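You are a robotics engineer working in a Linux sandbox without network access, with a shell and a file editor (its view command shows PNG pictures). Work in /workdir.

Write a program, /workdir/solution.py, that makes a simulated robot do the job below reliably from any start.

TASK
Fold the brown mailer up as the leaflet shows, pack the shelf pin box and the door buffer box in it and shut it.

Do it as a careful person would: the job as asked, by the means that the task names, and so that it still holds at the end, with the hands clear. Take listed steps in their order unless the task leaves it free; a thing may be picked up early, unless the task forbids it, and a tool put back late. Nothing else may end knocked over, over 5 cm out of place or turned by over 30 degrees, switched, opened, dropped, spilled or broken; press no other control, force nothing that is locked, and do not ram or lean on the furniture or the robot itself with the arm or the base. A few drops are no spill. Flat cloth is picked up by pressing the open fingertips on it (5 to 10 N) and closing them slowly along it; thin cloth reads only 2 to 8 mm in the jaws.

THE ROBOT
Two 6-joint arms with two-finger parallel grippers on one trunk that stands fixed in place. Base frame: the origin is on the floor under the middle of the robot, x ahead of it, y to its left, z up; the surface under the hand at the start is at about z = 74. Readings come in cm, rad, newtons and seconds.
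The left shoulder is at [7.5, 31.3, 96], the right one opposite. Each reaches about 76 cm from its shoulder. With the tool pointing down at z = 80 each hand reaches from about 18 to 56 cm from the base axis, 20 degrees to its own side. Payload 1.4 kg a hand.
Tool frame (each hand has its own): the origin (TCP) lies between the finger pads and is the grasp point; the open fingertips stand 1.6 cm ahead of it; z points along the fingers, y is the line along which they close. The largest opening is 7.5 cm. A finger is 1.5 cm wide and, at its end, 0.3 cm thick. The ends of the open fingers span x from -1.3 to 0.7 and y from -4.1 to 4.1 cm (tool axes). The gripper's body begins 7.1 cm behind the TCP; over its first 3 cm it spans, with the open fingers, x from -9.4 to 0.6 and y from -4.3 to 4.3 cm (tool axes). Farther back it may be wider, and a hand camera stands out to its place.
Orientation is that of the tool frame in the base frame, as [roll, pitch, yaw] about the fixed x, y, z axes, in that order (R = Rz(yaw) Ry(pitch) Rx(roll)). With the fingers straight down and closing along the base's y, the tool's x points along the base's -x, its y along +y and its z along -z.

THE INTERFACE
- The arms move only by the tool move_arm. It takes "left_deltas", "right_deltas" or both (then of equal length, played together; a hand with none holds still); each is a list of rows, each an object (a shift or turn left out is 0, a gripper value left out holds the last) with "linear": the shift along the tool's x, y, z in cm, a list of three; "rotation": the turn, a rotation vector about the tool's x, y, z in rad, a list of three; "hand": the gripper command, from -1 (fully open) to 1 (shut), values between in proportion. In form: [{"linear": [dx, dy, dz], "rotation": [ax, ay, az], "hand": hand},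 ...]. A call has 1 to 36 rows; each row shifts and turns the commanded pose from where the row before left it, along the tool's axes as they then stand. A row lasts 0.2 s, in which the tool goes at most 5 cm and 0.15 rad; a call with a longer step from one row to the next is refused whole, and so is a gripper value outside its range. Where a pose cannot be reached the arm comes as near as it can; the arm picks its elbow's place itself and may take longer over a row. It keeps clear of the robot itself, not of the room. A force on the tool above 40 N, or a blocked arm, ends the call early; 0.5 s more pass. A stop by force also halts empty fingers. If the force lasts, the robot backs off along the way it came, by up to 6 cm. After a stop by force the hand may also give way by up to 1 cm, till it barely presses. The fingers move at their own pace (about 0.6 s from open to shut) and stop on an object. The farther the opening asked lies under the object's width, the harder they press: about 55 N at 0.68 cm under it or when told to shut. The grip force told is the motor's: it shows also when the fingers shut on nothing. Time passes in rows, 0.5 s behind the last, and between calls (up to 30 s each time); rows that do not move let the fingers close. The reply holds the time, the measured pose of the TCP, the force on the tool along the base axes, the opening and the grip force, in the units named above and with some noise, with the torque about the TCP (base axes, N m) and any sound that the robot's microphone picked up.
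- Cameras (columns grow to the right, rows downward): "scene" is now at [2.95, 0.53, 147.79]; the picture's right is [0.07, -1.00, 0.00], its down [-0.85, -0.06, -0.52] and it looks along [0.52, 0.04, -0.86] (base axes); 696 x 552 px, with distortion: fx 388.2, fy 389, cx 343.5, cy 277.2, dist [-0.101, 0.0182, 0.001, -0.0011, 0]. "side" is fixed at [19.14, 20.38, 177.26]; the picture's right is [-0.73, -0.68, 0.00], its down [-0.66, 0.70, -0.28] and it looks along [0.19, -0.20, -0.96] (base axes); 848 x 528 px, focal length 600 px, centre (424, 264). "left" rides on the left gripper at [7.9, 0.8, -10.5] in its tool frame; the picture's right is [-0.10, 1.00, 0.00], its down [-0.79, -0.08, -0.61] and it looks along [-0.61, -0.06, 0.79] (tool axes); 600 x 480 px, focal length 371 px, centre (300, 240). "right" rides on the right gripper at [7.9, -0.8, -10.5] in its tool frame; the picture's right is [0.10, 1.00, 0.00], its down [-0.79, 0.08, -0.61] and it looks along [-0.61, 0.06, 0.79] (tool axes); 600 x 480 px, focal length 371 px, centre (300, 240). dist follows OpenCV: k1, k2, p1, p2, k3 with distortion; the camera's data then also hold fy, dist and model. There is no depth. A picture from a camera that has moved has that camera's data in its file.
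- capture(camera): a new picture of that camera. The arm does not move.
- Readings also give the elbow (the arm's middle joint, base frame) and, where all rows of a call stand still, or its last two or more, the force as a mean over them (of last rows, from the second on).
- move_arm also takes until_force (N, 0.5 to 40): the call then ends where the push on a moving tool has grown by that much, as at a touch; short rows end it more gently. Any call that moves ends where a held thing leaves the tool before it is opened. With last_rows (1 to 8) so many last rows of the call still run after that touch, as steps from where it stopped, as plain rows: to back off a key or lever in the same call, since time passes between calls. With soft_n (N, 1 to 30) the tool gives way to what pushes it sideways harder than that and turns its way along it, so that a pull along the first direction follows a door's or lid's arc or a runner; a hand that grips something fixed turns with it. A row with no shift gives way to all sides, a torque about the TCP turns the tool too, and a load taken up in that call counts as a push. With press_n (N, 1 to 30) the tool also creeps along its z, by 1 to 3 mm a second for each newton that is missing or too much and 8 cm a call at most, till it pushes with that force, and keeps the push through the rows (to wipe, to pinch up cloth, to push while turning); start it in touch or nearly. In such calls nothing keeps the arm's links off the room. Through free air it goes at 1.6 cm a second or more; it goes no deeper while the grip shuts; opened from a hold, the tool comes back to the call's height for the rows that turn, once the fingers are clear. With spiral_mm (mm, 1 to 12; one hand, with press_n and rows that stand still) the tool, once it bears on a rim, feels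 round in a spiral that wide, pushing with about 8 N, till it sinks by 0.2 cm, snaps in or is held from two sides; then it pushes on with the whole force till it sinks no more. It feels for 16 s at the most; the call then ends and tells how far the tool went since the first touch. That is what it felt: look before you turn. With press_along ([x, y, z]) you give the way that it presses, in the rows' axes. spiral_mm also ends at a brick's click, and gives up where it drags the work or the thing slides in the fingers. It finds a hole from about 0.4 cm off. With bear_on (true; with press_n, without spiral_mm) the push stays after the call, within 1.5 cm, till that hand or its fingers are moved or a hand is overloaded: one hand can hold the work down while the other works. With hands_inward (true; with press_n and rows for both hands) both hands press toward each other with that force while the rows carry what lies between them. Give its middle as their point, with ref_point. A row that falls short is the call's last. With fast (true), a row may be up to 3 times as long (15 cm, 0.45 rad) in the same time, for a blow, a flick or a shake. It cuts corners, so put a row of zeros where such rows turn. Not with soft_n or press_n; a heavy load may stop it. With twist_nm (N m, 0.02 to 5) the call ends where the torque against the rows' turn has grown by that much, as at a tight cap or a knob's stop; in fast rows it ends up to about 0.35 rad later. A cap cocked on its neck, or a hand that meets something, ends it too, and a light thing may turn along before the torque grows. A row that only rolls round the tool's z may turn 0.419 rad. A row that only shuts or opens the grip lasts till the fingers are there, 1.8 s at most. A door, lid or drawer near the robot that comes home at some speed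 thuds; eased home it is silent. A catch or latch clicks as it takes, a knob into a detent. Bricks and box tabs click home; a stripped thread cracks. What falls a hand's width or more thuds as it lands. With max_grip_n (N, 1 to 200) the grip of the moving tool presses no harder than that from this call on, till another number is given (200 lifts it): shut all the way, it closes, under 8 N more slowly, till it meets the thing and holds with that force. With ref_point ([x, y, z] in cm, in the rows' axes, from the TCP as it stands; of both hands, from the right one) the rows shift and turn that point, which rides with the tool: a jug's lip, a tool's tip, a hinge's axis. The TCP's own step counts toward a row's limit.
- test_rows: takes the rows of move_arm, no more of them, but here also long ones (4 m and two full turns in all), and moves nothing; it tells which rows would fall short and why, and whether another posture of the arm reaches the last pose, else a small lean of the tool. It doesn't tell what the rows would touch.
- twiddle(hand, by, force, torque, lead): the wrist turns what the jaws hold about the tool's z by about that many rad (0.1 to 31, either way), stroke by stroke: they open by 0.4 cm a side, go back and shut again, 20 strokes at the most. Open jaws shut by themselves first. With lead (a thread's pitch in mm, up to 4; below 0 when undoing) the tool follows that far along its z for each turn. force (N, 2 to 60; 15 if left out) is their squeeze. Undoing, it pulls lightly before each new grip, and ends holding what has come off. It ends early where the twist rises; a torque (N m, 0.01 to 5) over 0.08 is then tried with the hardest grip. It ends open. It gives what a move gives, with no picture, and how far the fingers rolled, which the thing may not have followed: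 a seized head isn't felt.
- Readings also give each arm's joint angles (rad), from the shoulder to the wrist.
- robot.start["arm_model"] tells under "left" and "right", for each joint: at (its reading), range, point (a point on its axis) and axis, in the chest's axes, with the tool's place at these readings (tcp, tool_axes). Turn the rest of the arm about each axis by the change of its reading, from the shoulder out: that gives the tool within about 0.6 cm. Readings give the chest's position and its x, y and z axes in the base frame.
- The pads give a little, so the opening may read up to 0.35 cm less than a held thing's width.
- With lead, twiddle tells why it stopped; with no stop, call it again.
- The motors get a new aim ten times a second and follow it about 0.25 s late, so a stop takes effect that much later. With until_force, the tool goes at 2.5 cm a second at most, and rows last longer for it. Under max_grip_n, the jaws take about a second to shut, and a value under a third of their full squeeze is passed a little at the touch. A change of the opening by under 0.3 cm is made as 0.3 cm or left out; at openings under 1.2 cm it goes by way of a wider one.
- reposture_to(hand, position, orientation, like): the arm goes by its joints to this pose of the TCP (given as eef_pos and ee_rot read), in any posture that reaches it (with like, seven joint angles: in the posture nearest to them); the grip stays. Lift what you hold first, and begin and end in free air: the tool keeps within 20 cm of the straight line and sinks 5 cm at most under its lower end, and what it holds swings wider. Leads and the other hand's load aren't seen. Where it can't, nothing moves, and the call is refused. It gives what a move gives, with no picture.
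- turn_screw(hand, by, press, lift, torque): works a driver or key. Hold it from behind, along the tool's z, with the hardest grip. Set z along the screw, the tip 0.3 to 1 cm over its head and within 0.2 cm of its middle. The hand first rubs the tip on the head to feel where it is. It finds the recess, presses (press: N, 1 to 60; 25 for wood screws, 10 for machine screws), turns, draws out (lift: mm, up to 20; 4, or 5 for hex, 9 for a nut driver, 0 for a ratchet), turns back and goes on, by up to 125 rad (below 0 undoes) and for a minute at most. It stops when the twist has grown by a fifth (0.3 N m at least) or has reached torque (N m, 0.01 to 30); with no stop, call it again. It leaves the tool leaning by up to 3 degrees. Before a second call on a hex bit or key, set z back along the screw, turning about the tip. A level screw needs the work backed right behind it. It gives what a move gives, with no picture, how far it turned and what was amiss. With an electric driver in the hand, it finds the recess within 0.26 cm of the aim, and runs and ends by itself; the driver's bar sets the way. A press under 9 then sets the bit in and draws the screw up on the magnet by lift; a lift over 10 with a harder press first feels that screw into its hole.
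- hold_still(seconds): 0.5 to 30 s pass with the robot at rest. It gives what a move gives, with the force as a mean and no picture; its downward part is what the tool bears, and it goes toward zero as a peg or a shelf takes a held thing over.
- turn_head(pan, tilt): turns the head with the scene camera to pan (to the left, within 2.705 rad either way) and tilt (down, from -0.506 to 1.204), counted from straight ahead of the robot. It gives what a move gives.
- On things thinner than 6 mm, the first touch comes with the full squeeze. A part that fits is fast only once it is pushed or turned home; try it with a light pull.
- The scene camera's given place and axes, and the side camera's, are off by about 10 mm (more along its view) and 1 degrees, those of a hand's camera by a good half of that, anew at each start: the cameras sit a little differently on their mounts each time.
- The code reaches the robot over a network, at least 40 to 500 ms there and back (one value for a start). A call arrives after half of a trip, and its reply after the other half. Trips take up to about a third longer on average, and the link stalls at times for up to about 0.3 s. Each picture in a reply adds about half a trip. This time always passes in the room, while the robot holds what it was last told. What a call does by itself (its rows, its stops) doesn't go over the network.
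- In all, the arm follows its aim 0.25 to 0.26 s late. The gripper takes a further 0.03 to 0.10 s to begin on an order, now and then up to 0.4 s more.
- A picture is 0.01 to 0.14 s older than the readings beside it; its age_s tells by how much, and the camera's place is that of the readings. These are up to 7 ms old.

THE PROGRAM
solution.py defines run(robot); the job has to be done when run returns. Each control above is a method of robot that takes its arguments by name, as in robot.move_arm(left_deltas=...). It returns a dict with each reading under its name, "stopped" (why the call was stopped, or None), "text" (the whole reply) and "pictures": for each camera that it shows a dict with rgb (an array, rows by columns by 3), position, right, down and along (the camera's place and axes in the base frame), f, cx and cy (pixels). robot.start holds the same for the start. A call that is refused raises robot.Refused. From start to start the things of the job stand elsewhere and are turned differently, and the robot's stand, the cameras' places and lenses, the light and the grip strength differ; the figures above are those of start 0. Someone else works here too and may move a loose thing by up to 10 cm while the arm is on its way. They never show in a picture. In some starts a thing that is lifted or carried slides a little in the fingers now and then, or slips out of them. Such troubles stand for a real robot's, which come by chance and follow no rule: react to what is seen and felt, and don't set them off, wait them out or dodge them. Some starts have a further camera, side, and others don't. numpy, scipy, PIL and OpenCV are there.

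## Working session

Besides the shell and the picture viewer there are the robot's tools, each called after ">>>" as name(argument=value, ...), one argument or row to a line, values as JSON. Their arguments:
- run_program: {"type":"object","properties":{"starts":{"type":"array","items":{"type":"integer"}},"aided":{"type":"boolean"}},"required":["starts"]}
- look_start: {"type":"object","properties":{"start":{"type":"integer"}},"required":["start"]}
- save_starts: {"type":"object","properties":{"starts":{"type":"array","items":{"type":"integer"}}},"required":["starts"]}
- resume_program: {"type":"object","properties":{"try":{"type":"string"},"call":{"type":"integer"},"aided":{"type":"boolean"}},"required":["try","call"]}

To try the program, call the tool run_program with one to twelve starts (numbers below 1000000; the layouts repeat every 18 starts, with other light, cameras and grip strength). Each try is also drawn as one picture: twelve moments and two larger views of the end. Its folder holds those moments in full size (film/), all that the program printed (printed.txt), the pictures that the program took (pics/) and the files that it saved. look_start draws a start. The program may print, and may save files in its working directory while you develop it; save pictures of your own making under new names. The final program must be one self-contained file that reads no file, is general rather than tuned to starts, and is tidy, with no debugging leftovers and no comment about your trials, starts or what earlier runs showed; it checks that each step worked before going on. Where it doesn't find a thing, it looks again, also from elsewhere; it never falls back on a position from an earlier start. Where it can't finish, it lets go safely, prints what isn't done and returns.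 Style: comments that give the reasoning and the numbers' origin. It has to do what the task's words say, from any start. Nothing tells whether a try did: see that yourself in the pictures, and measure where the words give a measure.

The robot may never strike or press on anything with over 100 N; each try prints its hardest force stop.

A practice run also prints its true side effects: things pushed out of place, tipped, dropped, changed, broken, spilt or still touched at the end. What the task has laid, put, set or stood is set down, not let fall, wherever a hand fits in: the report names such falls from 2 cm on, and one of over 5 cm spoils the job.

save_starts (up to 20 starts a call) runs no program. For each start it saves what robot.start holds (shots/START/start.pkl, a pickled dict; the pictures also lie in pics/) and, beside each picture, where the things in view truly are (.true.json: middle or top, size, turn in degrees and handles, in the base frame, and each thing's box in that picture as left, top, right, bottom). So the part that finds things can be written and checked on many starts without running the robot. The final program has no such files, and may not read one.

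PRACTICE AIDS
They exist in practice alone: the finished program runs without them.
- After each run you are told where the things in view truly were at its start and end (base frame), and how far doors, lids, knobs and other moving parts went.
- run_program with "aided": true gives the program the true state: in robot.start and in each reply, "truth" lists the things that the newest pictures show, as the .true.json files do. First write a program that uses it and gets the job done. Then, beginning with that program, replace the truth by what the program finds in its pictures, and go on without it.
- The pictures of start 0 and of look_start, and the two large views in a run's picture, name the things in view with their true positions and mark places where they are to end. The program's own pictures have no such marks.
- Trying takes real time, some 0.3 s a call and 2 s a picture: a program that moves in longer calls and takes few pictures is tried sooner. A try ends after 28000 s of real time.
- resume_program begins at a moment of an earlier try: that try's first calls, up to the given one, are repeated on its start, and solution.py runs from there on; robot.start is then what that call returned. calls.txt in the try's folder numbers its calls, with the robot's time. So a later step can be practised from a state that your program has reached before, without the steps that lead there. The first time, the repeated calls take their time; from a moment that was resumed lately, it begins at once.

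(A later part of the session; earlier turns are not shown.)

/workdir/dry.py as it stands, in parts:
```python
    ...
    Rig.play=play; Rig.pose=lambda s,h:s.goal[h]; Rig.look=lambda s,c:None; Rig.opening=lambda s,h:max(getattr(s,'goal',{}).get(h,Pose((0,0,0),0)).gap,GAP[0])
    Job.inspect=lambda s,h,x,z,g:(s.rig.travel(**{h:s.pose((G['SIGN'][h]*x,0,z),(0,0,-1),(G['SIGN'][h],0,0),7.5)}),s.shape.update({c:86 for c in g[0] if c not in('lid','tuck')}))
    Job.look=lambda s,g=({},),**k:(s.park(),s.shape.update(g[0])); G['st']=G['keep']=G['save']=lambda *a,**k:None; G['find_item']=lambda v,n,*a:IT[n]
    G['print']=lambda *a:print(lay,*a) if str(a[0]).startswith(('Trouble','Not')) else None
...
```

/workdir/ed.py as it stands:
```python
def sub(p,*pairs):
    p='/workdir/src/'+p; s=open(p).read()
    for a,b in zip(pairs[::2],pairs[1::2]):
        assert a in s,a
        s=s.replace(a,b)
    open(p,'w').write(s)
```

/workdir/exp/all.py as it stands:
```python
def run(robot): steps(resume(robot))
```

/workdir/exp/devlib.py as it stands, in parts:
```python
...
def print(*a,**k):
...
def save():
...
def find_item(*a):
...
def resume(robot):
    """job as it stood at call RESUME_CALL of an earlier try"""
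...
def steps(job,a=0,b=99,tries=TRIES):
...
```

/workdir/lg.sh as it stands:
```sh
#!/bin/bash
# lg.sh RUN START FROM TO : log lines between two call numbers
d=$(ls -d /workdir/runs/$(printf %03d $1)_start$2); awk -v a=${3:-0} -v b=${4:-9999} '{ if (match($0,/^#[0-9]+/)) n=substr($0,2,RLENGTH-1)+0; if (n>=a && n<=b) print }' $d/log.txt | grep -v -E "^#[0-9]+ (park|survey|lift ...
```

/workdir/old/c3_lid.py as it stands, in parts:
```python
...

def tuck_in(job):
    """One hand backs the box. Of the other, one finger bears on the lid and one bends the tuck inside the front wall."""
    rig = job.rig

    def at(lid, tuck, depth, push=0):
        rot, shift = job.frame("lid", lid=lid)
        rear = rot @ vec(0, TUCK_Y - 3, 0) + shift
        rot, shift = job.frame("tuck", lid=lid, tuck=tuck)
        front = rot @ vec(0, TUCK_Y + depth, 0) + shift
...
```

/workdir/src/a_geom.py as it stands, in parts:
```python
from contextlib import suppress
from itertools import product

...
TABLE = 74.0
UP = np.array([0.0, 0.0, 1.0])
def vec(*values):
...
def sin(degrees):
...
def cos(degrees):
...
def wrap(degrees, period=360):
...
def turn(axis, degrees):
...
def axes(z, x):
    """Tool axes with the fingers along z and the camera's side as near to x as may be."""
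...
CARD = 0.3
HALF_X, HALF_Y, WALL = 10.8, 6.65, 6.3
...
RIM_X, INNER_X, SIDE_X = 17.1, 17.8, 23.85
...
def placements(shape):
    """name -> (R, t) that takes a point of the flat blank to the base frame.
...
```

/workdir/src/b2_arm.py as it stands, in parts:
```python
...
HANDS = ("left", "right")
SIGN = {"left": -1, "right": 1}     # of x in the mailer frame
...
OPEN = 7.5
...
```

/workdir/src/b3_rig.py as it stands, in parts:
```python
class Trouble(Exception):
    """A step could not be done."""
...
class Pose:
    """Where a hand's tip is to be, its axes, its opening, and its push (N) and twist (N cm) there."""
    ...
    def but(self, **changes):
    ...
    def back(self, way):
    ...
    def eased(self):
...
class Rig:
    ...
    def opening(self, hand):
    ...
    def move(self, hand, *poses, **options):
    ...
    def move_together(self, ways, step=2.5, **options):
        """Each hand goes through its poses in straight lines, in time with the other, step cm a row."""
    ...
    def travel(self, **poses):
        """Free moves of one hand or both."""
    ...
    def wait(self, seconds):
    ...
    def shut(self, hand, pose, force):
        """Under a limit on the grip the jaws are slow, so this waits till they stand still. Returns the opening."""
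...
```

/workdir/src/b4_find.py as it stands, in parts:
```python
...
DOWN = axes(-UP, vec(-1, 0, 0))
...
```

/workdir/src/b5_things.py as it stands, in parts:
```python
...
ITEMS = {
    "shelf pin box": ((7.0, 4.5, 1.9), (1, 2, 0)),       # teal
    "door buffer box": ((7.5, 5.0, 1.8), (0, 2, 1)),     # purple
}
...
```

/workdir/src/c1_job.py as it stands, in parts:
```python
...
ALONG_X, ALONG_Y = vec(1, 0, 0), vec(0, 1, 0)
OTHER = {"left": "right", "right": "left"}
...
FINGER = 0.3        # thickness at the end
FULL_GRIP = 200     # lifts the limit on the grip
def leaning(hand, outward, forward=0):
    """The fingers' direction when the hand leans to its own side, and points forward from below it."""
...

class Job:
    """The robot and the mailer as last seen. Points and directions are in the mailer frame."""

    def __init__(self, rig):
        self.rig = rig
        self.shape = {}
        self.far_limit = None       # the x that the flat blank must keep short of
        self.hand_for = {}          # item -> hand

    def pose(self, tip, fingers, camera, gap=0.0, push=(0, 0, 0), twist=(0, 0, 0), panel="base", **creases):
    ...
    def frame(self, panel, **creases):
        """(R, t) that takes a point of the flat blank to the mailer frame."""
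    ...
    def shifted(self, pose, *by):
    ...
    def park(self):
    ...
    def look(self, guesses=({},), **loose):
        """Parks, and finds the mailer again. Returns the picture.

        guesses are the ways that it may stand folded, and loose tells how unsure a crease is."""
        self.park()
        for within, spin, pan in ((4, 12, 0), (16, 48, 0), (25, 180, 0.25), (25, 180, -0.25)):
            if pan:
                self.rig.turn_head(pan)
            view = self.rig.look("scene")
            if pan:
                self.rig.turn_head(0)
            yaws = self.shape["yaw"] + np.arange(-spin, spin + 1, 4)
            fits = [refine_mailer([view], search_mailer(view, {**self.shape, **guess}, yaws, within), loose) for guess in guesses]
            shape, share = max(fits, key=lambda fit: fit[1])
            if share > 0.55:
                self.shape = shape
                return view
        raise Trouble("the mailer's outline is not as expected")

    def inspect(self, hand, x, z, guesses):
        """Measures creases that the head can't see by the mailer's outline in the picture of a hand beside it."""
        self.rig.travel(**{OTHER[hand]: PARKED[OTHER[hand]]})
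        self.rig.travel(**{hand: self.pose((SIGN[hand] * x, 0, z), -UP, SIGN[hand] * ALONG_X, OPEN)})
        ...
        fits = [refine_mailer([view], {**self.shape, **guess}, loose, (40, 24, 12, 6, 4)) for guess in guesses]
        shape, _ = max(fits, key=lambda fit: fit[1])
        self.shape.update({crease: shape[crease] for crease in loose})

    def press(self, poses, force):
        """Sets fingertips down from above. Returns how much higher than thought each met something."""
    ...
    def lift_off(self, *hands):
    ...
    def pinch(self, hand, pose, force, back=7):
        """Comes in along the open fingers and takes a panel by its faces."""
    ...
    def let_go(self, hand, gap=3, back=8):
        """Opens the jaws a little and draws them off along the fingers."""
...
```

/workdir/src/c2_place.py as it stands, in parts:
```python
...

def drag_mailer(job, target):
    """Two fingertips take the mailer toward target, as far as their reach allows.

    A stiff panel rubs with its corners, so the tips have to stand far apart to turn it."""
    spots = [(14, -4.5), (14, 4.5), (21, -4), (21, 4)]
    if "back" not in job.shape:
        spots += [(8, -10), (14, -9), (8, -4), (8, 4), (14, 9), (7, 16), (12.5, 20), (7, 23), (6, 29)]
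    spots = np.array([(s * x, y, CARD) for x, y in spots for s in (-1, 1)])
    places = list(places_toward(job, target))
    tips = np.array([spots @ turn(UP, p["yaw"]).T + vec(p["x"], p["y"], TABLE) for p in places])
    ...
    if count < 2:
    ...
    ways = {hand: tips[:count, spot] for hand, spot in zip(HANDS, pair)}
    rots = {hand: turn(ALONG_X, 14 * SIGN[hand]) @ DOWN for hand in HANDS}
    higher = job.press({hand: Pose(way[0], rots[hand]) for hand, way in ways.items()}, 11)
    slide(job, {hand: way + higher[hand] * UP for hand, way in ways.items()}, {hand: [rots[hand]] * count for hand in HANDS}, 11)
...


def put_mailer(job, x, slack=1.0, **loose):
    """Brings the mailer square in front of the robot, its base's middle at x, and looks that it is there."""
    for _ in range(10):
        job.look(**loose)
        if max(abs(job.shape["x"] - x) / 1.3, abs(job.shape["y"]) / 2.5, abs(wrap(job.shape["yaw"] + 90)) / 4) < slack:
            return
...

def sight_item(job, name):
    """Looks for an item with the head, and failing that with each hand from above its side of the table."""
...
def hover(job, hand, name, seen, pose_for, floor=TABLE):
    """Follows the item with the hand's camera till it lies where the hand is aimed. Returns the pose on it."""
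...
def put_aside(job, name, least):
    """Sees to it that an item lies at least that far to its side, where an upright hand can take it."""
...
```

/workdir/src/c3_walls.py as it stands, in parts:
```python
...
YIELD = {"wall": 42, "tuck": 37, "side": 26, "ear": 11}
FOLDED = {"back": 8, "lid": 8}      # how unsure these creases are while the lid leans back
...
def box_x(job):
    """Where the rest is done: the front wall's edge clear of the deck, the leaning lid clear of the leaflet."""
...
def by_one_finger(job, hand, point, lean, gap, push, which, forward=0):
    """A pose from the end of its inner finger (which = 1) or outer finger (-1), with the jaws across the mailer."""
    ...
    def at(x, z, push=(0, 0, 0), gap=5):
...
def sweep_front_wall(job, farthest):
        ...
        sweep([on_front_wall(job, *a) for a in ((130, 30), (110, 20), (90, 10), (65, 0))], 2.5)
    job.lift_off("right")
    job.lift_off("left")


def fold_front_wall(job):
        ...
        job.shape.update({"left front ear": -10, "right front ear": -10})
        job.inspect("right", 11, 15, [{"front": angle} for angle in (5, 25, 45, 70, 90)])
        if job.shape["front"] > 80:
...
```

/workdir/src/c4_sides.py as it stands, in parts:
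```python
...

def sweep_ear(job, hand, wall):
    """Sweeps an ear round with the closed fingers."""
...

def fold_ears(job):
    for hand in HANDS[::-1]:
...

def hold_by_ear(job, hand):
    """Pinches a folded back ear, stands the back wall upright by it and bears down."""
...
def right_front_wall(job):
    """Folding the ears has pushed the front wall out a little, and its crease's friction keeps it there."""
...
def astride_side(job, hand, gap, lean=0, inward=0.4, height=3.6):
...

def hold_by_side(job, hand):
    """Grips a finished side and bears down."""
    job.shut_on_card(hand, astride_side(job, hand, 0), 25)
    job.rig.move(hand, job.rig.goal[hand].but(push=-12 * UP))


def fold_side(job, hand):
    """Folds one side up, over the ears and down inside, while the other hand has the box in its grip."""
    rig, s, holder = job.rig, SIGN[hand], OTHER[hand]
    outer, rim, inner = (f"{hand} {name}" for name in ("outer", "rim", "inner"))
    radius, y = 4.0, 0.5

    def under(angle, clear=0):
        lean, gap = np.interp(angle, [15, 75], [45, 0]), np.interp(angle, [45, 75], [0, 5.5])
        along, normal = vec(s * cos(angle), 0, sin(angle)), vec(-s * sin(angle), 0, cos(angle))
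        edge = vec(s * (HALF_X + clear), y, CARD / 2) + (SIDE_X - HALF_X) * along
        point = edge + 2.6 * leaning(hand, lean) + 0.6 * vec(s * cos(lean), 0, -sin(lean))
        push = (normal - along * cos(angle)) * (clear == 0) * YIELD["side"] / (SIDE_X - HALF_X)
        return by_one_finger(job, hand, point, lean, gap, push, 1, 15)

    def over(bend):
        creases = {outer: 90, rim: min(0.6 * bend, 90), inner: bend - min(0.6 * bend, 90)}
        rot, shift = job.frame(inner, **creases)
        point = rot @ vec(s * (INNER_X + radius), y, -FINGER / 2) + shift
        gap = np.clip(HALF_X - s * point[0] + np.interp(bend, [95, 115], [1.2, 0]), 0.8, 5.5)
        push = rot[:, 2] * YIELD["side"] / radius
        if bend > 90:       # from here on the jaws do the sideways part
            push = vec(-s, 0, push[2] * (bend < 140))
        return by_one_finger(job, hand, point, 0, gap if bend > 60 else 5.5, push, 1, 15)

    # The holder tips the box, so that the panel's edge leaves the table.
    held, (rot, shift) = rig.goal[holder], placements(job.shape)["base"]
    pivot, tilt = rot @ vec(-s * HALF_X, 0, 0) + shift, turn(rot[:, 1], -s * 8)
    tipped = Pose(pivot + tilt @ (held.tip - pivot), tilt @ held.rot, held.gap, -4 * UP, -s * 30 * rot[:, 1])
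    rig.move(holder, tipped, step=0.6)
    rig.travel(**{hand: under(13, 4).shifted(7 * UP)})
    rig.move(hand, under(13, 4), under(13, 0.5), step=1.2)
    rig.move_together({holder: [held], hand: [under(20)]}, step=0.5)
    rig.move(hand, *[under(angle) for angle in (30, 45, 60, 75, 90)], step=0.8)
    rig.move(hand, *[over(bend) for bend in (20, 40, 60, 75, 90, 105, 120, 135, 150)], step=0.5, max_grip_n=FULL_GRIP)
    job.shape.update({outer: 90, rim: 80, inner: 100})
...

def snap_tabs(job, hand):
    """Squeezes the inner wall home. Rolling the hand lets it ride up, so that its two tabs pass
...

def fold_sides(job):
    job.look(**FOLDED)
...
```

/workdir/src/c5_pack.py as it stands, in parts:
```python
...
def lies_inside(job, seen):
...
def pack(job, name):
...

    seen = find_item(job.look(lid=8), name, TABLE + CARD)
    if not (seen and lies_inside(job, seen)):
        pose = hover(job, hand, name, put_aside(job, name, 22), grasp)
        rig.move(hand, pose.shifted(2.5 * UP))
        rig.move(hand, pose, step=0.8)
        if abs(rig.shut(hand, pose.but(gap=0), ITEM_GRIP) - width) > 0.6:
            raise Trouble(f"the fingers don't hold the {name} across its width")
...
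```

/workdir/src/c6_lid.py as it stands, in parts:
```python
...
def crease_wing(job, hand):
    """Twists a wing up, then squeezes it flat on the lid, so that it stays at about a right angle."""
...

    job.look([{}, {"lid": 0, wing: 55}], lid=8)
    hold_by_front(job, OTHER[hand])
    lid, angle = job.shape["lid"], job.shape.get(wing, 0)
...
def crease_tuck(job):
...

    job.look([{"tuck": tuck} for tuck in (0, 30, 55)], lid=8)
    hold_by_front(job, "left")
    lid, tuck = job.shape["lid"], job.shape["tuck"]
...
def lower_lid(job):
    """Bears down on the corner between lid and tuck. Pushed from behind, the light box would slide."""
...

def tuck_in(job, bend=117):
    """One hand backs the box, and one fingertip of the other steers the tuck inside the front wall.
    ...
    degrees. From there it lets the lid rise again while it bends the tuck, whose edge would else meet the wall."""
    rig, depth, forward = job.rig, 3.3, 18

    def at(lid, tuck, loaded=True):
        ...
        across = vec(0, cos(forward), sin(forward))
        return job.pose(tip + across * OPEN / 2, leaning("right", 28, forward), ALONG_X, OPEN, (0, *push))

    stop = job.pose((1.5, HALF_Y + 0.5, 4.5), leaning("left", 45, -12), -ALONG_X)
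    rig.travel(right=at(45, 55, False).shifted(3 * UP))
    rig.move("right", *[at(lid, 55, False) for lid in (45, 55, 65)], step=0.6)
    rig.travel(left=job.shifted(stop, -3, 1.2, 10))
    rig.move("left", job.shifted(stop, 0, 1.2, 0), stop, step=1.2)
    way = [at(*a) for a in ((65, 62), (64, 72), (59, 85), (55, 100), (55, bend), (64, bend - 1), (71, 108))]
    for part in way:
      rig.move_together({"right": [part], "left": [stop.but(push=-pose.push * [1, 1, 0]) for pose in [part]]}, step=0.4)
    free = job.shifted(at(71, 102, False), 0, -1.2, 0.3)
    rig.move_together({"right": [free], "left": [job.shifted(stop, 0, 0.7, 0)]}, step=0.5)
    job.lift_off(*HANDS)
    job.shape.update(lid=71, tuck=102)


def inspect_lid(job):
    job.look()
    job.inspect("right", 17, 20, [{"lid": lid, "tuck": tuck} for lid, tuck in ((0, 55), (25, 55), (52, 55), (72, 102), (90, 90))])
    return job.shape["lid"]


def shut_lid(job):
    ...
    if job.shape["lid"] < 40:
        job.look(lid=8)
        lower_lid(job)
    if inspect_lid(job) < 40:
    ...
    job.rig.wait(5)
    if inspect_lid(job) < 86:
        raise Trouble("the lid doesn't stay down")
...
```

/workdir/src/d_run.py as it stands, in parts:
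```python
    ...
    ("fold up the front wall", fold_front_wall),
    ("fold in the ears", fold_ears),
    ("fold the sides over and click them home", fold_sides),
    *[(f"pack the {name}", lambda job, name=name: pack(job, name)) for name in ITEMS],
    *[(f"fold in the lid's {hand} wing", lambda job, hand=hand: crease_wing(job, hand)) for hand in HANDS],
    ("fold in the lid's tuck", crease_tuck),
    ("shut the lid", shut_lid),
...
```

```bash
cd /workdir && python3 - <<'E'
from ed import sub
sub('c6_lid.py','''    way = [at(*a) for a in ((65, 62), (64, 72), (59, 85), (55, 100), (55, bend), (64, bend - 1), (71, 108))]
    for part in way:
      rig.move_together({"right": [part], "left": [stop.but(push=-pose.push * [1, 1, 0]) for pose in [part]]}, step=0.4)
    free = job.shifted(at(71, 102, False), 0, -1.2, 0.3)
''','''    way = [at(*a) for a in ((64, 62), (63, 72), (57, 85), (52, 100), (52, 116), (61, 117), (69, 109))]
    rig.move_together({"right": way, "left": [stop.but(push=-pose.push * [1, 1, 0]) for pose in way]}, step=0.3)
    free = job.shifted(at(69, 102, False), 0, -1.2, 0.3)
''','def tuck_in(job, bend=117):','def tuck_in(job):','job.shape.update(lid=71, tuck=102)','job.shape.update(lid=73, tuck=102)',
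'stop = job.pose((1.5,','stop = job.pose((1,','for lid in (45, 55, 65)]','for lid in (45, 55, 64)]',
'''def inspect_lid(job):
    job.look()
    job.inspect("right", 17, 20, [{"lid": lid, "tuck": tuck} for lid, tuck in ((0, 55), (25, 55), (52, 55), (72, 102), (90, 90))])
    return job.shape["lid"]
''','''def inspect_lid(job):
    job.look()
    likely = (job.shape["lid"], job.shape["tuck"]), (0, 55), (25, 55), (52, 55), (72, 102), (90, 90)
    job.inspect("right", 17, 20, [{"lid": lid, "tuck": tuck} for lid, tuck in likely])
    return job.shape["lid"]
''','if inspect_lid(job) < 86:','if inspect_lid(job) < 84:',
'''    job.look([{}, {"lid": 0, wing: 55}], lid=8)
''','''    put_mailer(job, box_x(job), 3, [{}, {"lid": 0, wing: 55}], lid=8)
''','''    job.look([{"tuck": tuck} for tuck in (0, 30, 55)], lid=8)
''','''    put_mailer(job, box_x(job), 3, [{"tuck": tuck} for tuck in (0, 30, 55)], lid=8)
''','''        job.look(lid=8)
        lower_lid(job)''','''        put_mailer(job, box_x(job), 3, lid=8)
        lower_lid(job)''')
sub('c1_job.py','''        """Measures creases that the head can't see by the mailer's outline in the picture of a hand beside it."""
''','''        """Measures creases that the head can't see by the mailer's outline in the picture of a hand beside it."""
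''','''        shape, _ = max(fits, key=lambda fit: fit[1])
        self.shape.update({crease: shape[crease] for crease in loose})
''','''        shape, _ = best_fit(fits)
        self.shape.update({crease: shape[crease] for crease in loose})
''','''            shape, share = max(fits, key=lambda fit: fit[1])
''','''            shape, share = best_fit(fits)
''','''class Job:
''','''def best_fit(fits):
    """Of (shape, share) pairs. The first is the one expected, and wins where the outline hardly tells them apart."""
    return max(fits, key=lambda fit: fit[1] + 0.04 * (fit is fits[0]))


class Job:
''')
sub('c3_walls.py','for angle in (5, 25, 45, 70, 90)]','for angle in (86, 70, 45, 25, 5)]')
sub('c2_place.py','''    spots = [(14, -4.5), (14, 4.5), (21, -4), (21, 4)]
    if "back" not in job.shape:
        spots += [(8, -10), (14, -9), (8, -4), (8, 4), (14, 9), (7, 16), (12.5, 20), (7, 23), (6, 29)]
    spots = np.array([(s * x, y, CARD) for x, y in spots for s in (-1, 1)])
''','''    spots = np.array([(SIGN[side] * x, y, z) for side in HANDS for x, y, z in spots_to_bear_on(job, side)])
''','''def drag_mailer(job, target):''','''def spots_to_bear_on(job, side):
    if job.shape.get(f"{side} outer", 0) > 80:
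        return [(HALF_X - 0.5, -4.5, WALL + CARD)]
    if job.shape.get(f"{side} outer", 0) > 10:
        return [(7.5, -3, CARD)]
    spots = [(14, -4.5), (14, 4.5), (21, -4), (21, 4)]
    if "back" not in job.shape:
        spots += [(8, -10), (14, -9), (8, -4), (8, 4), (14, 9), (7, 16), (12.5, 20), (7, 23), (6, 29)]
    return [(x, y, CARD) for x, y in spots]


def drag_mailer(job, target):''','''    rots = {hand: turn(ALONG_X, 14 * SIGN[hand]) @ DOWN for hand in HANDS}
''','''    # On a rim the hand leans out farther, to keep clear of the lid's wing.
    rots = {hand: turn(ALONG_X, (30 if way[0, 2] > TABLE + WALL else 14) * SIGN[hand]) @ DOWN for hand, way in ways.items()}
''','''def put_mailer(job, x, slack=1.0, **loose):''','''def put_mailer(job, x, slack=1.0, guesses=({},), **loose):''','''        job.look(**loose)
''','''        job.look(guesses, **loose)
''')
s=open('src/c4_sides.py').read()
a=s.index('def fold_ears'); b=s.index('def hold_by_ear')
s=s[:a]+'''def fold_ears(job, hand):
    holder, ears = OTHER[hand], [f"{hand} {wall} ear" for wall in ("back", "front")]
    put_mailer(job, box_x(job), 2, **FOLDED)
    job.press({holder: job.pose((SIGN[holder] * 3, -2.5, CARD), leaning(holder, 12, 8), -ALONG_Y)}, 22)
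    for wall in ("back", "front"):
        if job.shape[f"{hand} {wall} ear"] < EAR_IN:
            sweep_ear(job, hand, wall)
    job.lift_off(holder)
    job.look(**FOLDED)
    likely = (85, 85), (85, 40), (85, 0), (40, 85), (0, 85), (40, 40), (0, 0)
    job.inspect(hand, 11, 15, [{"front": job.shape["front"] - 4, **dict(zip(ears, angles))} for angles in likely])
    if min(job.shape[ear] for ear in ears) < EAR_IN:
        raise Trouble(f"an ear on the {hand} sprang back")


'''+s[b:]
s=s.replace('''def sweep_ear(job''','''EAR_IN = 60     # from this angle on, the side pushes an ear the rest of the way


def sweep_ear(job''',1)
a=s.index('def hold_by_side'); b=s.index('def snap_tabs')
s=s[:a]+'''def hold_by_side(job, hand):
    """Grips a finished side and bears down."""
    job.pinch(hand, astride_side(job, hand, 4), 25, 9)
    job.rig.move(hand, job.rig.goal[hand].but(push=-12 * UP))


def side_creases(hand, *angles):
    return dict(zip((f"{hand} outer", f"{hand} rim", f"{hand} inner"), angles))


def raise_side(job, hand):
    """Gets a finger under the edge of the side's three panels and stands them up."""
    rig, s, holder = job.rig, SIGN[hand], OTHER[hand]

    def under(angle, clear=0):
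        lean, gap = np.interp(angle, [15, 75], [45, 0]), np.interp(angle, [45, 75], [0, 5.5])
        along, normal = vec(s * cos(angle), 0, sin(angle)), vec(-s * sin(angle), 0, cos(angle))
        edge = vec(s * (HALF_X + clear), 0.5, CARD / 2) + (SIDE_X - HALF_X) * along
        point = edge + 2.6 * leaning(hand, lean) + 0.6 * vec(s * cos(lean), 0, -sin(lean))
        push = (normal - along * cos(angle)) * (clear == 0) * YIELD["side"] / (SIDE_X - HALF_X)
        return by_one_finger(job, hand, point, lean, gap, push, 1, 15)

    # The holder tips the box, so that the panel's edge leaves the table.
    held, (rot, shift) = rig.goal[holder], placements(job.shape)["base"]
    pivot, tilt = rot @ vec(-s * HALF_X, 0, 0) + shift, turn(rot[:, 1], -s * 8)
    tipped = Pose(pivot + tilt @ (held.tip - pivot), tilt @ held.rot, held.gap, -4 * UP, -s * 30 * rot[:, 1])
    rig.move(holder, tipped, step=0.6)
    rig.travel(**{hand: under(13, 4).shifted(7 * UP)})
    rig.move(hand, under(13, 4), under(13, 0.5), step=1.2)
    rig.move_together({holder: [held], hand: [under(20)]}, step=0.5)
    rig.move(hand, *[under(angle) for angle in (30, 45, 60, 75, 90)], step=0.8)


def curl_side(job, hand):
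    """The inner finger takes the inner wall over the ears and down, till the jaws are astride the side."""
    rig, s, radius = job.rig, SIGN[hand], 4.0

    def over(bend, outer=90):
        rim = min(0.6 * bend, 90)
        rot, shift = job.frame(f"{hand} inner", **side_creases(hand, outer, rim, bend - rim))
        point = rot @ vec(s * (INNER_X + radius), 0.5, -FINGER / 2) + shift
        gap = np.clip(HALF_X - s * point[0] + np.interp(bend, [95, 115], [1.2, 0]), 0.8, 5.5)
        push = rot[:, 2] * YIELD["side"] / radius
        if bend > 90:       # from here on the jaws do the sideways part
            push = vec(-s, 0, push[2] * (bend < 140))
        return by_one_finger(job, hand, point, 0, gap if bend > 60 and outer == 90 else 5.5, push, 1, 15)

    outer, rim, inner = (job.shape[name] for name in side_creases(hand, 0, 0, 0))
    if rim + inner < 70:
        raise_side(job, hand)
        way = [over(bend) for bend in (20, 40, 60, 75, 90, 105)]
    else:
        # A side that has sprung back keeps its curl, and is drawn in again by friction on its top.
        way = [over(*a) for a in np.linspace((rim + inner, outer), (105, 90), 5)]
        rig.travel(**{hand: way[0].eased().shifted(7 * UP)})
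        rig.move(hand, way[0].eased(), step=1)
    rig.move(hand, *way, *[over(bend) for bend in (120, 135, 150)], step=0.5, max_grip_n=FULL_GRIP)


'''+s[b:]
a=s.index('def fold_sides')
s=s[:a]+'''def fold_side(job, hand):
    """Folds one side up, over the ears and down inside, while the other hand has the box in its grip."""
    holder, outer = OTHER[hand], f"{hand} outer"
    likely = [(0, 0, 0), (25, 0, 0), (45, 10, 15), (50, 50, 60), (90, 80, 100)] if outer in job.shape else [(0, 0, 0)]
    put_mailer(job, box_x(job), 2.5, [side_creases(hand, *angles) for angles in likely], **FOLDED)
    if f"{holder} outer" in job.shape:
        hold_by_side(job, holder)
    else:
        hold_by_ear(job, holder)
        if job.shape[outer] < 30:
            right_front_wall(job)
    if job.shape[outer] < 80:
        curl_side(job, hand)
    else:
        job.rig.travel(**{hand: astride_side(job, hand, 5).back(9)})
        job.rig.move(hand, astride_side(job, hand, 5))
    snap_tabs(job, hand)
    job.shape.update(side_creases(hand, 90, 80, 100), front=90, back=90, **{f"{hand} back ear": 90, f"{hand} front ear": 90})
    job.let_go(hand)
    job.let_go(holder, 3, 5)
    job.lift_off(holder)


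def seat_tabs(job):
    """A press on each rim takes the tabs all the way into their slots."""
    job.look(lid=8)
    for hand in HANDS:
        higher = job.press({hand: job.pose((SIGN[hand] * (HALF_X - 0.6), -1, WALL + CARD), -UP, SIGN[hand] * ALONG_X)}, 24)
        job.lift_off(hand)
        job.park()
        if abs(higher[hand]) > 1:
            raise Trouble(f"the {hand} rim is not at its height")
        job.shape.update(side_creases(hand, 90, 90, 90))
'''
open('src/c4_sides.py','w').write(s)
sub('d_run.py','''    ("fold in the ears", fold_ears),
    ("fold the sides over and click them home", fold_sides),
    *[(f"pack the {name}", lambda job, name=name: pack(job, name)) for name in ITEMS],
    *[(f"fold in the lid's {hand} wing", lambda job, hand=hand: crease_wing(job, hand)) for hand in HANDS],
''','''    *[(f"fold in the {hand} ears", partial(fold_ears, hand=hand)) for hand in HANDS[::-1]],
    *[(f"fold the {hand} side over and click it home", partial(fold_side, hand=hand)) for hand in HANDS[::-1]],
    ("seat the tabs", seat_tabs),
    *[(f"pack the {name}", partial(pack, name=name)) for name in ITEMS],
    *[(f"fold in the lid's {hand} wing", partial(crease_wing, hand=hand)) for hand in HANDS],
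''')
sub('a_geom.py','from itertools','from functools import partial\nfrom itertools')
sub('c5_pack.py','''    seen = find_item(job.look(lid=8), name, TABLE + CARD)
    if not (seen and lies_inside(job, seen)):
        pose = hover(job, hand, name, put_aside(job, name, 22), grasp)
        rig.move(hand, pose.shifted(2.5 * UP))
        rig.move(hand, pose, step=0.8)
''','''    put_mailer(job, box_x(job), 3, lid=8)
    seen = find_item(rig.look("scene"), name, TABLE + CARD)
    if not (seen and lies_inside(job, seen)):
        pose = hover(job, hand, name, put_aside(job, name, 22), grasp)
        rig.move(hand, pose.shifted(2.5 * UP))
        rig.move(hand, pose, step=0.25, until_force=13)
''')
s=open('dry.py').read()
s=s.replace("s.shape.update({c:86 for c in g[0] if c not in('lid','tuck')})","s.shape.update(g[0])")
open('dry.py','w').write(s)
E
./mk.sh exp/all.py && python3 dry.py 4 | cut -c1-200
```

```text
4 park:763<survey:53 marg 4.4 lj4
4 slide:882<drag_item:1003<put_aside:1016 marg 3.7 rj6
4 curl_wing:1079<<genexpr>:1113<take_wing:1113 hands 6.3 
4 scoop_wing:1090<take_wing:1115<fold_back_wall:1134 hands 6.8 
4 fold_back_wall:1153 card 0.8 lbody/lid
4 sweep:1206<sweep_front_wall:1213<fold_front_wall:1232 hands 4.2 
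4 sweep:1206<sweep_front_wall:1214<fold_front_wall:1232 hands 4.2 
4 sweep:1206<sweep_front_wall:1216<fold_front_wall:1232 hands 3.6 
4 sweep:1206<sweep_front_wall:1219<fold_front_wall:1232 hands 3.7 
4 lift_off:802<sweep_front_wall:1220<fold_front_wall:1232 hands 4.2 
4 lift_off:802<sweep_front_wall:1221<fold_front_wall:1232 hands 4.2 
4 fold_front_wall:1234 hands 2.8 
4 sweep_ear:1263<fold_ears:1276 hands 6.9 
4 right_front_wall:1305<fold_side:1412 hands 6.6 
4 right_front_wall:1306<fold_side:1412 hands 6.6 
4 right_front_wall:1307<fold_side:1412 hands 6.9 
4 lift_off:802<right_front_wall:1308<fold_side:1412 hands 6.5 
4 crease_wing:1523 hands 5.4 
4 crease_tuck:1549 card 0.0 rbody/tuck | hands 5.7 
4 lower_lid:1573<shut_lid:1620 card 0.1 rbody/tuck
4 lower_lid:1575<shut_lid:1620 card 0.2 rbody/tuck
4 tuck_in:1600<shut_lid:1624 hands 5.7 
4 tuck_in:1602<shut_lid:1624 hands 2.5 
4 tuck_in:1604<shut_lid:1624 hands 4.7 
4 lift_off:802<tuck_in:1605<shut_lid:1624 hands 6.2 
4 dry ok, about 762 s
```

```bash
cd /workdir && python3 - <<'E'
from ed import sub
sub('c6_lid.py','rig, depth, forward = job.rig, 3.3, 18','rig, depth, forward, gap = job.rig, 3.3, 18, 6','tip + across * OPEN / 2, leaning("right", 28, forward), ALONG_X, OPEN,','tip + across * gap / 2, leaning("right", 28, forward), ALONG_X, gap,')
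sub('c3_walls.py','''    job.lift_off("right")
    job.lift_off("left")
''','''    job.lift_off("right")
    rig.move("right", job.shifted(rig.goal["right"], 7, 0, 0))
    job.lift_off("left")
''')
E
./mk.sh exp/all.py && python3 dry.py 4 | grep -E "tuck_in|front_wall:" | cut -c1-200
cat > exp/k.py <<'E'
_snap=snap_tabs; FAILED=set()
def snap_tabs(job,hand):
    if hand not in FAILED:
        FAILED.add(hand)
        if hand=='left':
            at=lambda *a: astride_side(job,hand,*a)
            job.rig.move(hand, at(2.0, 0, 1.0), *[at(0, 2, 0.8)] * 4, step=0.3, max_grip_n=FULL_GRIP)
            job.rig.move(hand, *[at(0, 9, 0.5)] * 4, at(0), at(0), step=0.5)
        raise Trouble('test abort')
    _snap(job,hand)
def run(robot):
    job=resume(robot); rig=job.rig
    steps(job,6,9,2)
    drag_mailer(job,dict(x=44,y=8,yaw=-78))
    steps(job,9,10,2)
    name='door buffer box'; hand='right'
    seen=sight_item(job,name)
    pose=hover(job,hand,name,seen,lambda s:Pose(s.top,DOWN))
    for f in (10,20,30):
        rig.move(hand,pose.shifted(UP)); rig.move(hand,pose,pose.but(push=-f*UP),step=.4); rig.wait(1)
    job.lift_off(hand)
    x, y, _ = rig.arms[hand].points[0] - seen.top; home = np.degrees(np.arctan2(y, x)) + 15
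    pose=Pose(seen.top - 1.3 * UP, axes(-UP, turn(UP, home + wrap(seen.yaw - home, 180))[:, 0]), OPEN)
    rig.travel(right=pose.back(8)); rig.move(hand,pose,step=1)
    for f in (10,14,18,22,26,32,40):
        rig.shut(hand,pose.but(gap=0),f); print('grip',f,rig.reading['right_gripper_force'],rig.opening(hand))
    job.let_go(hand,7); job.park(); save()
E
S=4 ./mk.sh exp/k.py 60 152
```

```text
4 sweep:1206<sweep_front_wall:1213<fold_front_wall:1233 hands 4.2 
4 sweep:1206<sweep_front_wall:1214<fold_front_wall:1233 hands 4.2 
4 sweep:1206<sweep_front_wall:1216<fold_front_wall:1233 hands 3.6 
4 sweep:1206<sweep_front_wall:1219<fold_front_wall:1233 hands 3.7 
4 lift_off:802<sweep_front_wall:1220<fold_front_wall:1233 hands 4.2 
4 fold_front_wall:1235 hands 3.2 
4 right_front_wall:1306<fold_side:1413 hands 6.6 
4 right_front_wall:1307<fold_side:1413 hands 6.6 
4 right_front_wall:1308<fold_side:1413 hands 6.9 
4 lift_off:802<right_front_wall:1309<fold_side:1413 hands 6.5 
4 tuck_in:1603<shut_lid:1625 hands 3.9 
4 tuck_in:1605<shut_lid:1625 hands 6.1 /workdir/runs/060_start4
```

>>> resume_program(
  try="060_start4",
  call=152,
  aided=true,
)

```text
start 4: the program ran to its end; ended at 822 s after 135 calls; force stops 0; side effects: spare buffers broken; picture: runs/064_start4/film.png
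truly, at the start (base frame, cm): brown mailer middle [30.3, -1.3, 74.1], turned -91.0 degrees; shelf pin box middle [39.8, 30.0, 74.9], turned -76.0 degrees; brown mailer inside top [30.7, -1.3, 74.3], turned -91.0 degrees; door buffer box middle [21.1, -36.4, 74.9], turned 23.0 degrees; brown mailer left outer wall middle [30.6, 12.7, 74.1], turned to 0.0 degrees (shut 90.0, open 0.0); brown mailer right outer wall middle [29.9, -15.3, 74.1], turned to 0.0 degrees (shut 90.0, open 0.0); brown mailer left wall top middle [30.7, 16.2, 74.1], turned to 0.0 degrees (shut 90.0, open 0.0); brown mailer right wall top middle [29.8, -18.8, 74.1], turned to 0.0 degrees (shut 90.0, open 0.0); brown mailer left inner wall middle [30.8, 19.6, 74.1], turned to 0.0 degrees (shut 90.0, open 0.0); brown mailer right back ear middle [39.6, -15.0, 74.1], turned to 0.0 degrees (shut 90.0, open 0.0); brown mailer left back ear middle [40.3, 12.0, 74.1], turned to 0.0 degrees (shut 90.0, open 0.0); brown mailer right inner wall middle [29.7, -22.2, 74.1], turned to 0.0 degrees (shut 90.0, open 0.0); brown mailer left front ear middle [20.9, 12.4, 74.1], turned to -0.0 degrees (shut 90.0, open 0.0); brown mailer right front ear middle [20.3, -14.5, 74.1], turned to -0.0 degrees (shut 90.0, open 0.0); brown mailer back wall middle [40.1, -1.5, 74.1], turned to -0.0 degrees (shut 90.0, open 0.0); brown mailer front wall middle [20.5, -1.0, 74.1], turned to 0.0 degrees (shut 90.0, open 0.0)
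truly, at the end (base frame, cm): brown mailer middle [43.7, 3.3, 74.1], turned -88.0 degrees; shelf pin box middle [43.4, 6.5, 75.2], turned -88.0 degrees; brown mailer inside top [44.1, 3.3, 74.3], turned -88.0 degrees; door buffer box middle [35.2, -41.1, 74.9], turned 10.0 degrees; brown mailer left inner wall middle [43.1, 24.2, 74.2], turned to 0.0 degrees (shut 90.0, open 0.0); brown mailer left wall top middle [43.2, 20.8, 74.2], turned to -0.0 degrees (shut 90.0, open 0.0); brown mailer left front ear middle [39.3, 13.7, 77.5], turned to 88.6 degrees (shut 90.0, open 0.0); brown mailer left outer wall middle [43.3, 17.3, 74.2], turned to 0.0 degrees (shut 90.0, open 0.0)
truly, parts that move: brown mailer left outer wall turns from 90 (shut) to 0 (open) degrees: 0 at the start, 0 to 6.1 on the way, 0 at the end; brown mailer right outer wall turns from 90 (shut) to 0 (open) degrees: 0 at the start, 0 to 91.2 on the way, 41.9 at the end; brown mailer left wall top turns from 90 (shut) to 0 (open) degrees: 0 at the start, -0.1 to 0 on the way, -0 at the end; brown mailer right wall top turns from 90 (shut) to 0 (open) degrees: 0 at the start, -8.5 to 98.9 on the way, 20 at the end; brown mailer left inner wall turns from 90 (shut) to 0 (open) degrees: 0 at the start, 0 to 0.1 on the way, 0 at the end; brown mailer right back ear turns from 90 (shut) to 0 (open) degrees: 0 at the start, -3.2 to 141.9 on the way, 84.4 at the end; brown mailer left back ear turns from 90 (shut) to 0 (open) degrees: 0 at the start, -3.2 to 144.4 on the way, 83.3 at the end; brown mailer right inner wall turns from 90 (shut) to 0 (open) degrees: 0 at the start, 0 to 133.7 on the way, 78.3 at the end
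Trouble while trying to fold the right side over and click it home: test abort
Trouble while trying to fold the right side over and click it home: the right side's tabs didn't click home
```

```bash
cd /workdir; ./l.sh 64 4 170 500 "park|lift_off|pinch|let_go|hold_by" | cut -c1-150
```

```text
#178 wait 0.5 | 42.3 0.0 -96 f87 b72 l-40 E89,86,89,84 R52,58,26 W0,18
STEP fold the right side over and click it home #178 t568 T 42.3 0.0 -96 f87 b72 l-40 E89,86,89,84 R52,58,26 W0,18 s[37.9, 40.5, 74.9]-73 d[35.2, -41.
  LOOK 41.2 0.3 -96 f86 b77 l-47 E83,86,83,83 R50,50,60 W0,18 | T 42.3 0.0 -96 f87 b72 l-40 E89,86,89,84 R52,58,26 W0,18
#182 shut l -10.6,3.6,4.0 e0.2,-0.1,-0.1 F-0,-1,1 g0.21 | 42.3 -0.1 -97
#184 curl_side r 13.7,0.4,14.3 e-0.0,-0.1,0.0 F-1,0,2 g5.49 | 42.4 -0.1 -97 b86 E89,87,89,84 R51,58,26
#185 curl_side r 13.8,0.6,7.3 e-0.0,0.1,0.1 F-0,-0,2 g5.49 | R50,77,31
#186 curl_side r 9.4,-0.1,5.0 e-0.1,-0.6,1.8 F4,-3,39 g3.54 | b92 E89,87,111,124 R91,22,92
#187 snap_tabs r 9.8,-0.1,5.1 e-0.2,-0.6,1.5 F5,-3,32 g2.56 | E89,87,103,113 R91,-8,127
#188 snap_tabs r 10.5,0.2,5.1 e0.1,-0.3,1.5 F4,-4,28 g0.97 | 42.4 0.0 -97 E89,87,90,90 R90,29,134
#189 snap_tabs r 10.0,0.6,3.8 e-0.4,0.1,0.2 F-0,-0,2 g2.56 | b91 R89,33,120
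#190 snap_tabs r 10.0,0.6,3.0 e-0.4,0.1,0.0 F-3,3,-0 g2.58 | R89,35,121
#191 snap_tabs r 10.5,0.3,2.9 e0.1,-0.2,-0.1 F-0,0,0 g1.13 | 42.3 0.0 -97 b92 R90,49,125
#192 snap_tabs r 10.5,0.4,2.9 e0.1,-0.1,-0.1 F-1,1,0 g0.90 | 42.4 0.0 -97 b91 R90,59,120
#193 snap_tabs r 10.4,0.5,2.9 e0.0,-0.0,-0.1 F-3,4,1 g0.92 | R90,60,120
#194 snap_tabs r 10.4,0.4,1.9 e-0.0,-0.1,-0.3 F0,-0,13 g0.92 | R90,60,119
#195 snap_tabs r 10.0,0.7,3.5 e-0.4,0.2,-0.1 F-4,4,-1 g2.58 | 42.5 0.0 -96 E89,86,90,90 R89,41,114
#196 snap_tabs r 9.9,0.6,3.1 e-0.5,0.1,0.1 F-4,3,-1 g2.58 | 
#197 snap_tabs r 10.4,0.3,3.0 e-0.0,-0.2,-0.0 F-2,1,-1 g1.27 | 42.4 0.0 -97 R90,48,125
#198 snap_tabs r 10.5,0.3,3.0 e0.1,-0.2,0.0 F-0,3,0 g0.90 | 42.4 -0.1 -97 R90,60,120
#199 snap_tabs r 10.6,0.4,3.0 e0.2,-0.1,0.0 F-2,3,-1 g0.92 | 
#200 snap_tabs r 10.5,0.3,1.9 e0.1,-0.2,-0.3 F1,1,14 g0.92 | R90,60,119
#201 snap_tabs r 10.2,0.7,3.6 e-0.2,0.2,0.0 F-2,2,-1 g2.58 | 42.6 -0.2 -96 E89,85,89,90 R89,42,113
#202 snap_tabs r 10.1,0.5,3.2 e-0.3,0.0,0.2 F-4,3,-2 g2.58 | E89,85,90,90 R89,42,114
#203 snap_tabs r 10.6,0.4,3.2 e0.2,-0.1,0.2 F-5,3,-1 g1.11 | 42.6 -0.1 -96 R90,50,125
#204 snap_tabs r 10.6,0.2,3.1 e0.2,-0.3,0.1 F-2,3,1 g0.90 | 42.5 -0.1 -96 E89,86,90,90 R90,59,120
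#205 snap_tabs r 10.6,0.2,3.1 e0.2,-0.3,0.1 F-1,3,1 g0.88 | 
#206 snap_tabs r 10.7,0.0,2.6 e0.3,-0.5,0.4 F2,-3,27 g0.88 | R90,60,120
#207 snap_tabs r 10.2,0.7,3.8 e-0.2,0.2,0.2 F-5,4,-2 g2.60 | 42.6 -0.1 -96 E89,85,89,90 R88,41,112
#208 snap_tabs r 10.1,0.6,3.3 e-0.3,0.1,0.3 F-3,2,-1 g2.59 | R88,41,113
#209 snap_tabs r 10.4,0.4,3.2 e0.0,-0.1,0.2 F-4,2,1 g1.46 | 42.5 -0.1 -96 E89,86,90,90 R90,44,126
#210 snap_tabs r 10.6,0.3,3.1 e0.2,-0.2,0.1 F-0,2,1 g0.90 | R90,60,120
#211 snap_tabs r 10.6,0.2,3.1 e0.2,-0.3,0.1 F-1,3,1 g0.92 | 
#212 snap_tabs r 10.6,0.3,2.0 e0.2,-0.2,-0.2 F0,-0,14 g0.92 | R90,60,119
#213 snap_tabs r 10.1,0.6,3.8 e-0.3,0.1,0.2 F-5,4,-2 g2.58 | 42.6 -0.2 -95 E89,85,89,90 R88,41,112
#214 snap_tabs r 10.2,0.6,3.3 e-0.2,0.1,0.3 F-4,3,-0 g2.58 | R89,41,114
#215 snap_tabs r 10.5,0.3,3.2 e0.1,-0.2,0.2 F-2,-1,-0 g1.29 | 42.5 -0.1 -96 E89,86,90,90 R90,47,126
#216 snap_tabs r 10.7,0.1,3.2 e0.3,-0.4,0.2 F-2,3,1 g0.90 | 42.5 -0.2 -96 R90,60,120
#217 snap_tabs r 10.8,0.1,3.1 e0.4,-0.4,0.1 F1,-2,-1 g0.91 | 
#218 snap_tabs r 10.6,0.0,2.0 e0.2,-0.5,-0.2 F1,0,14 g0.92 | E89,85,90,90 R90,60,119
#219 snap_tabs r 10.3,0.6,3.7 e-0.1,0.1,0.1 F-3,3,-2 g2.58 | 42.7 -0.4 -95 E89,84,89,90 R88,40,112
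Trouble while trying to fold the right side over and click it home: the right side's tabs didn't click home
#228 wait 0.5 | 42.3 -0.2 -97 b72 l-41 E89,83,89,84 R52,20,78
END ['fold the right side over and click it home', 'fold the left side over and click it home', 'seat the tabs'] #228 t705 T 42.3 -0.2 -97 f87 b72 l-4
#229 press l -21.0,3.8,9.0 e-0.0,-0.2,-0.3 F1,-5,-0 r 8.1,-3.0,9.5 e0.6,-0.0,0.2 F2,-4,-0 | 
#230 press l -21.0,3.8,1.5 e-0.0,-0.2,0.0 F-0,-4,1 r 7.8,-3.0,1.9 e0.3,0.0,0.4 F0,-0,2 | R32,25,94
#231 press l -21.0,3.9,0.2 e-0.0,-0.1,-0.1 F-0,2,12 r 8.1,-3.0,0.3 e0.6,0.0,-0.0 F0,-1,8 | E89,83,76,81 R22,26,99
#232 slide l -26.3,0.9,0.3 e1.0,0.6,0.1 F7,5,14 r 1.5,1.4,0.3 e-0.6,1.2,0.1 F3,-5,6 | 43.8 3.3 -88 f83 b68 E89,83,79,90 R43,25,90
#233 slide l -27.0,0.3,0.2 e0.3,0.0,0.1 F-2,2,14 r 1.9,1.2,0.3 e-0.1,1.0,0.0 F1,-2,8 | E89,83,79,86 R42,24,90
#235 wait 0.5 | 43.7 3.3 -88 E89,83,79,84 R42,20,78
STEP pack the shelf pin box #235 t723 T 43.7 3.3 -88 f83 b68 l-41 E89,83,79,84 R42,20,78 W0,18 s[37.9, 40.5, 74.9]-73 d[35.2, -41.1, 74.9]10
  LOOK 42.6 2.5 -88 f86 b90 l-49 E83,86,83,83 R50,50,60 W0,18 | T 43.7 3.3 -88 f83 b68 l-41 E89,83,79,84 R42,20,78 W0,18
  ITEM shelf ([36.5, 40.2, 76.2], 106, True) | s[37.9, 40.5, 74.9]-73 d[35.2, -41.1, 74.9]10
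  ITEM shelf ([36.7, 40.3, 75.9], 106, True) | s[37.9, 40.5, 74.9]-73 d[35.2, -41.1, 74.9]10
#240 hover l -37.8,-4.5,10.7 e0.2,-0.1,0.2 F-0,1,1 g7.50 | s[37.9, 40.5, 74.9]-73 d[35.2, -41.1, 74.9]10
  ITEM shelf ([36.9, 40.9, 75.9], 107, True) | s[37.9, 40.5, 74.9]-73 d[35.2, -41.1, 74.9]10
#242 pack l -38.5,-4.2,3.0 e0.0,0.0,0.0 F1,-0,2 g7.50 | s[37.9, 40.5, 74.9]-73 d[35.2, -41.1, 74.9]10
#243 pack l -38.4,-4.2,0.4 e0.2,-0.0,-0.1 F0,-1,2 g7.50 | s[37.9, 40.5, 74.9]-73 d[35.2, -41.1, 74.9]10
#244 shut l -38.5,-4.3,0.3 e0.1,-0.1,-0.2 F-0,-0,0 g4.42 | s[38.1, 40.5, 75.0]-73 d[35.2, -41.1, 74.9]10
#245 wait 0.5 | 
#246 pack l -38.4,-4.6,3.0 e0.1,-0.4,-0.5 F-1,0,-3 g4.42 | s[37.8, 40.5, 77.7]-73 d[35.2, -41.1, 74.9]10
#247 pack l -20.1,0.1,4.7 e0.2,0.1,-0.1 F1,2,-0 g4.42 | s[43.1, 22.4, 79.4]-88 d[35.2, -41.1, 74.9]10
#248 pack l -3.9,-0.2,8.5 e0.4,-0.2,-0.2 F-5,-6,-0 g4.42 | s[43.5, 6.3, 83.2]-88 d[35.2, -41.1, 74.9]10
#249 pack l -3.9,-0.0,1.8 e0.4,-0.0,0.0 F-0,1,1 g4.42 | s[43.5, 6.3, 76.5]-88 d[35.2, -41.1, 74.9]10
#250 pack l -4.0,-0.2,0.7 e0.3,-0.2,-0.0 F2,2,2 g4.42 | s[43.4, 6.5, 75.3]-88 d[35.2, -41.1, 74.9]10
  LOOK 42.6 2.5 -88 f86 b90 l-50 E83,86,83,83 R50,50,60 W0,18 | T 43.7 3.3 -88 f83 b68 l-41 E89,83,79,84 R42,20,78 W0,18
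  ITEM shelf ([42.5, 6.7, 76.2], 91, True) | s[43.4, 6.5, 75.2]-88 d[35.2, -41.1, 74.9]10
#255 wait 0.5 | 
END [] #255 t761 T 43.7 3.3 -88 f83 b68 l-41 E89,83,79,84 R42,20,78 W0,18 s[43.4, 6.5, 75.2]-88 d[35.2, -41.1, 74.9]10
  ITEM door  ([34.4, -40.7, 75.8], 10, False) | s[43.4, 6.5, 75.2]-88 d[35.2, -41.1, 74.9]10
#257 hover r 43.0,-10.1,12.0 e0.1,-0.1,0.2 F-2,-4,0 g0.00 | s[43.4, 6.5, 75.2]-88 d[35.2, -41.1, 74.9]10
  ITEM door  ([34.1, -41.2, 75.8], 10, True) | s[43.4, 6.5, 75.2]-88 d[35.2, -41.1, 74.9]10
#259  r 43.4,-10.1,3.1 e0.1,0.1,0.3 F-0,0,1 | 
#260  r 43.4,-10.1,1.8 e0.1,0.1,0.0 F-2,-2,3 | 
#261 wait 1 | 
#262  r 43.5,-10.3,2.9 e0.2,-0.1,0.1 F-1,-1,-1 | 
#263  r 43.5,-10.1,1.8 e0.2,0.1,-0.0 F-0,2,14 | 
#264 wait 1 | 
#265  r 43.5,-10.3,2.8 e0.2,-0.1,0.0 F0,1,-3 | 
#266  r 43.5,-10.3,1.7 e0.2,-0.1,-0.1 F1,1,23 | 
#267 wait 1 | 
#269  r 43.1,-10.1,8.9 e0.2,-0.1,0.4 F-0,-1,2 g7.45 | 
#270  r 43.2,-9.9,0.8 e0.3,0.1,0.3 F1,-1,2 g7.45 | 
#271 shut r 43.2,-10.0,0.7 e0.3,-0.0,0.2 F1,0,1 g4.91 | 
#272 wait 0.5 | 
grip 10 8.6 4.91
#273 shut r 43.2,-9.9,0.7 e0.3,0.0,0.2 F1,0,2 g4.86 | 
#274 wait 0.5 | 
grip 14 13.3 4.86
#275 shut r 43.2,-10.0,0.7 e0.3,-0.0,0.2 F0,-0,1 g4.84 | 
#276 wait 0.5 | 
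grip 18 15.3 4.84
#277 shut r 43.2,-10.0,0.7 e0.3,-0.0,0.2 F-0,-1,0 g4.82 | 
#278 wait 0.5 | 
grip 22 19.1 4.82
#279 shut r 43.1,-9.9,0.7 e0.3,0.1,0.2 F0,0,2 g4.55 | 
#280 wait 0.5 | 
grip 26 22.5 4.55
   TEXT 281 heard: crack
#281 shut r 43.2,-10.0,0.7 e0.3,-0.0,0.2 F-1,1,1 g4.20 | 
#282 wait 0.5 | 
grip 32 28.2 4.2
#283 shut r 43.1,-9.9,0.7 e0.3,0.1,0.2 F0,-1,-0 g3.92 | 
#284 wait 0.5 | 
grip 40 32.5 3.92
```

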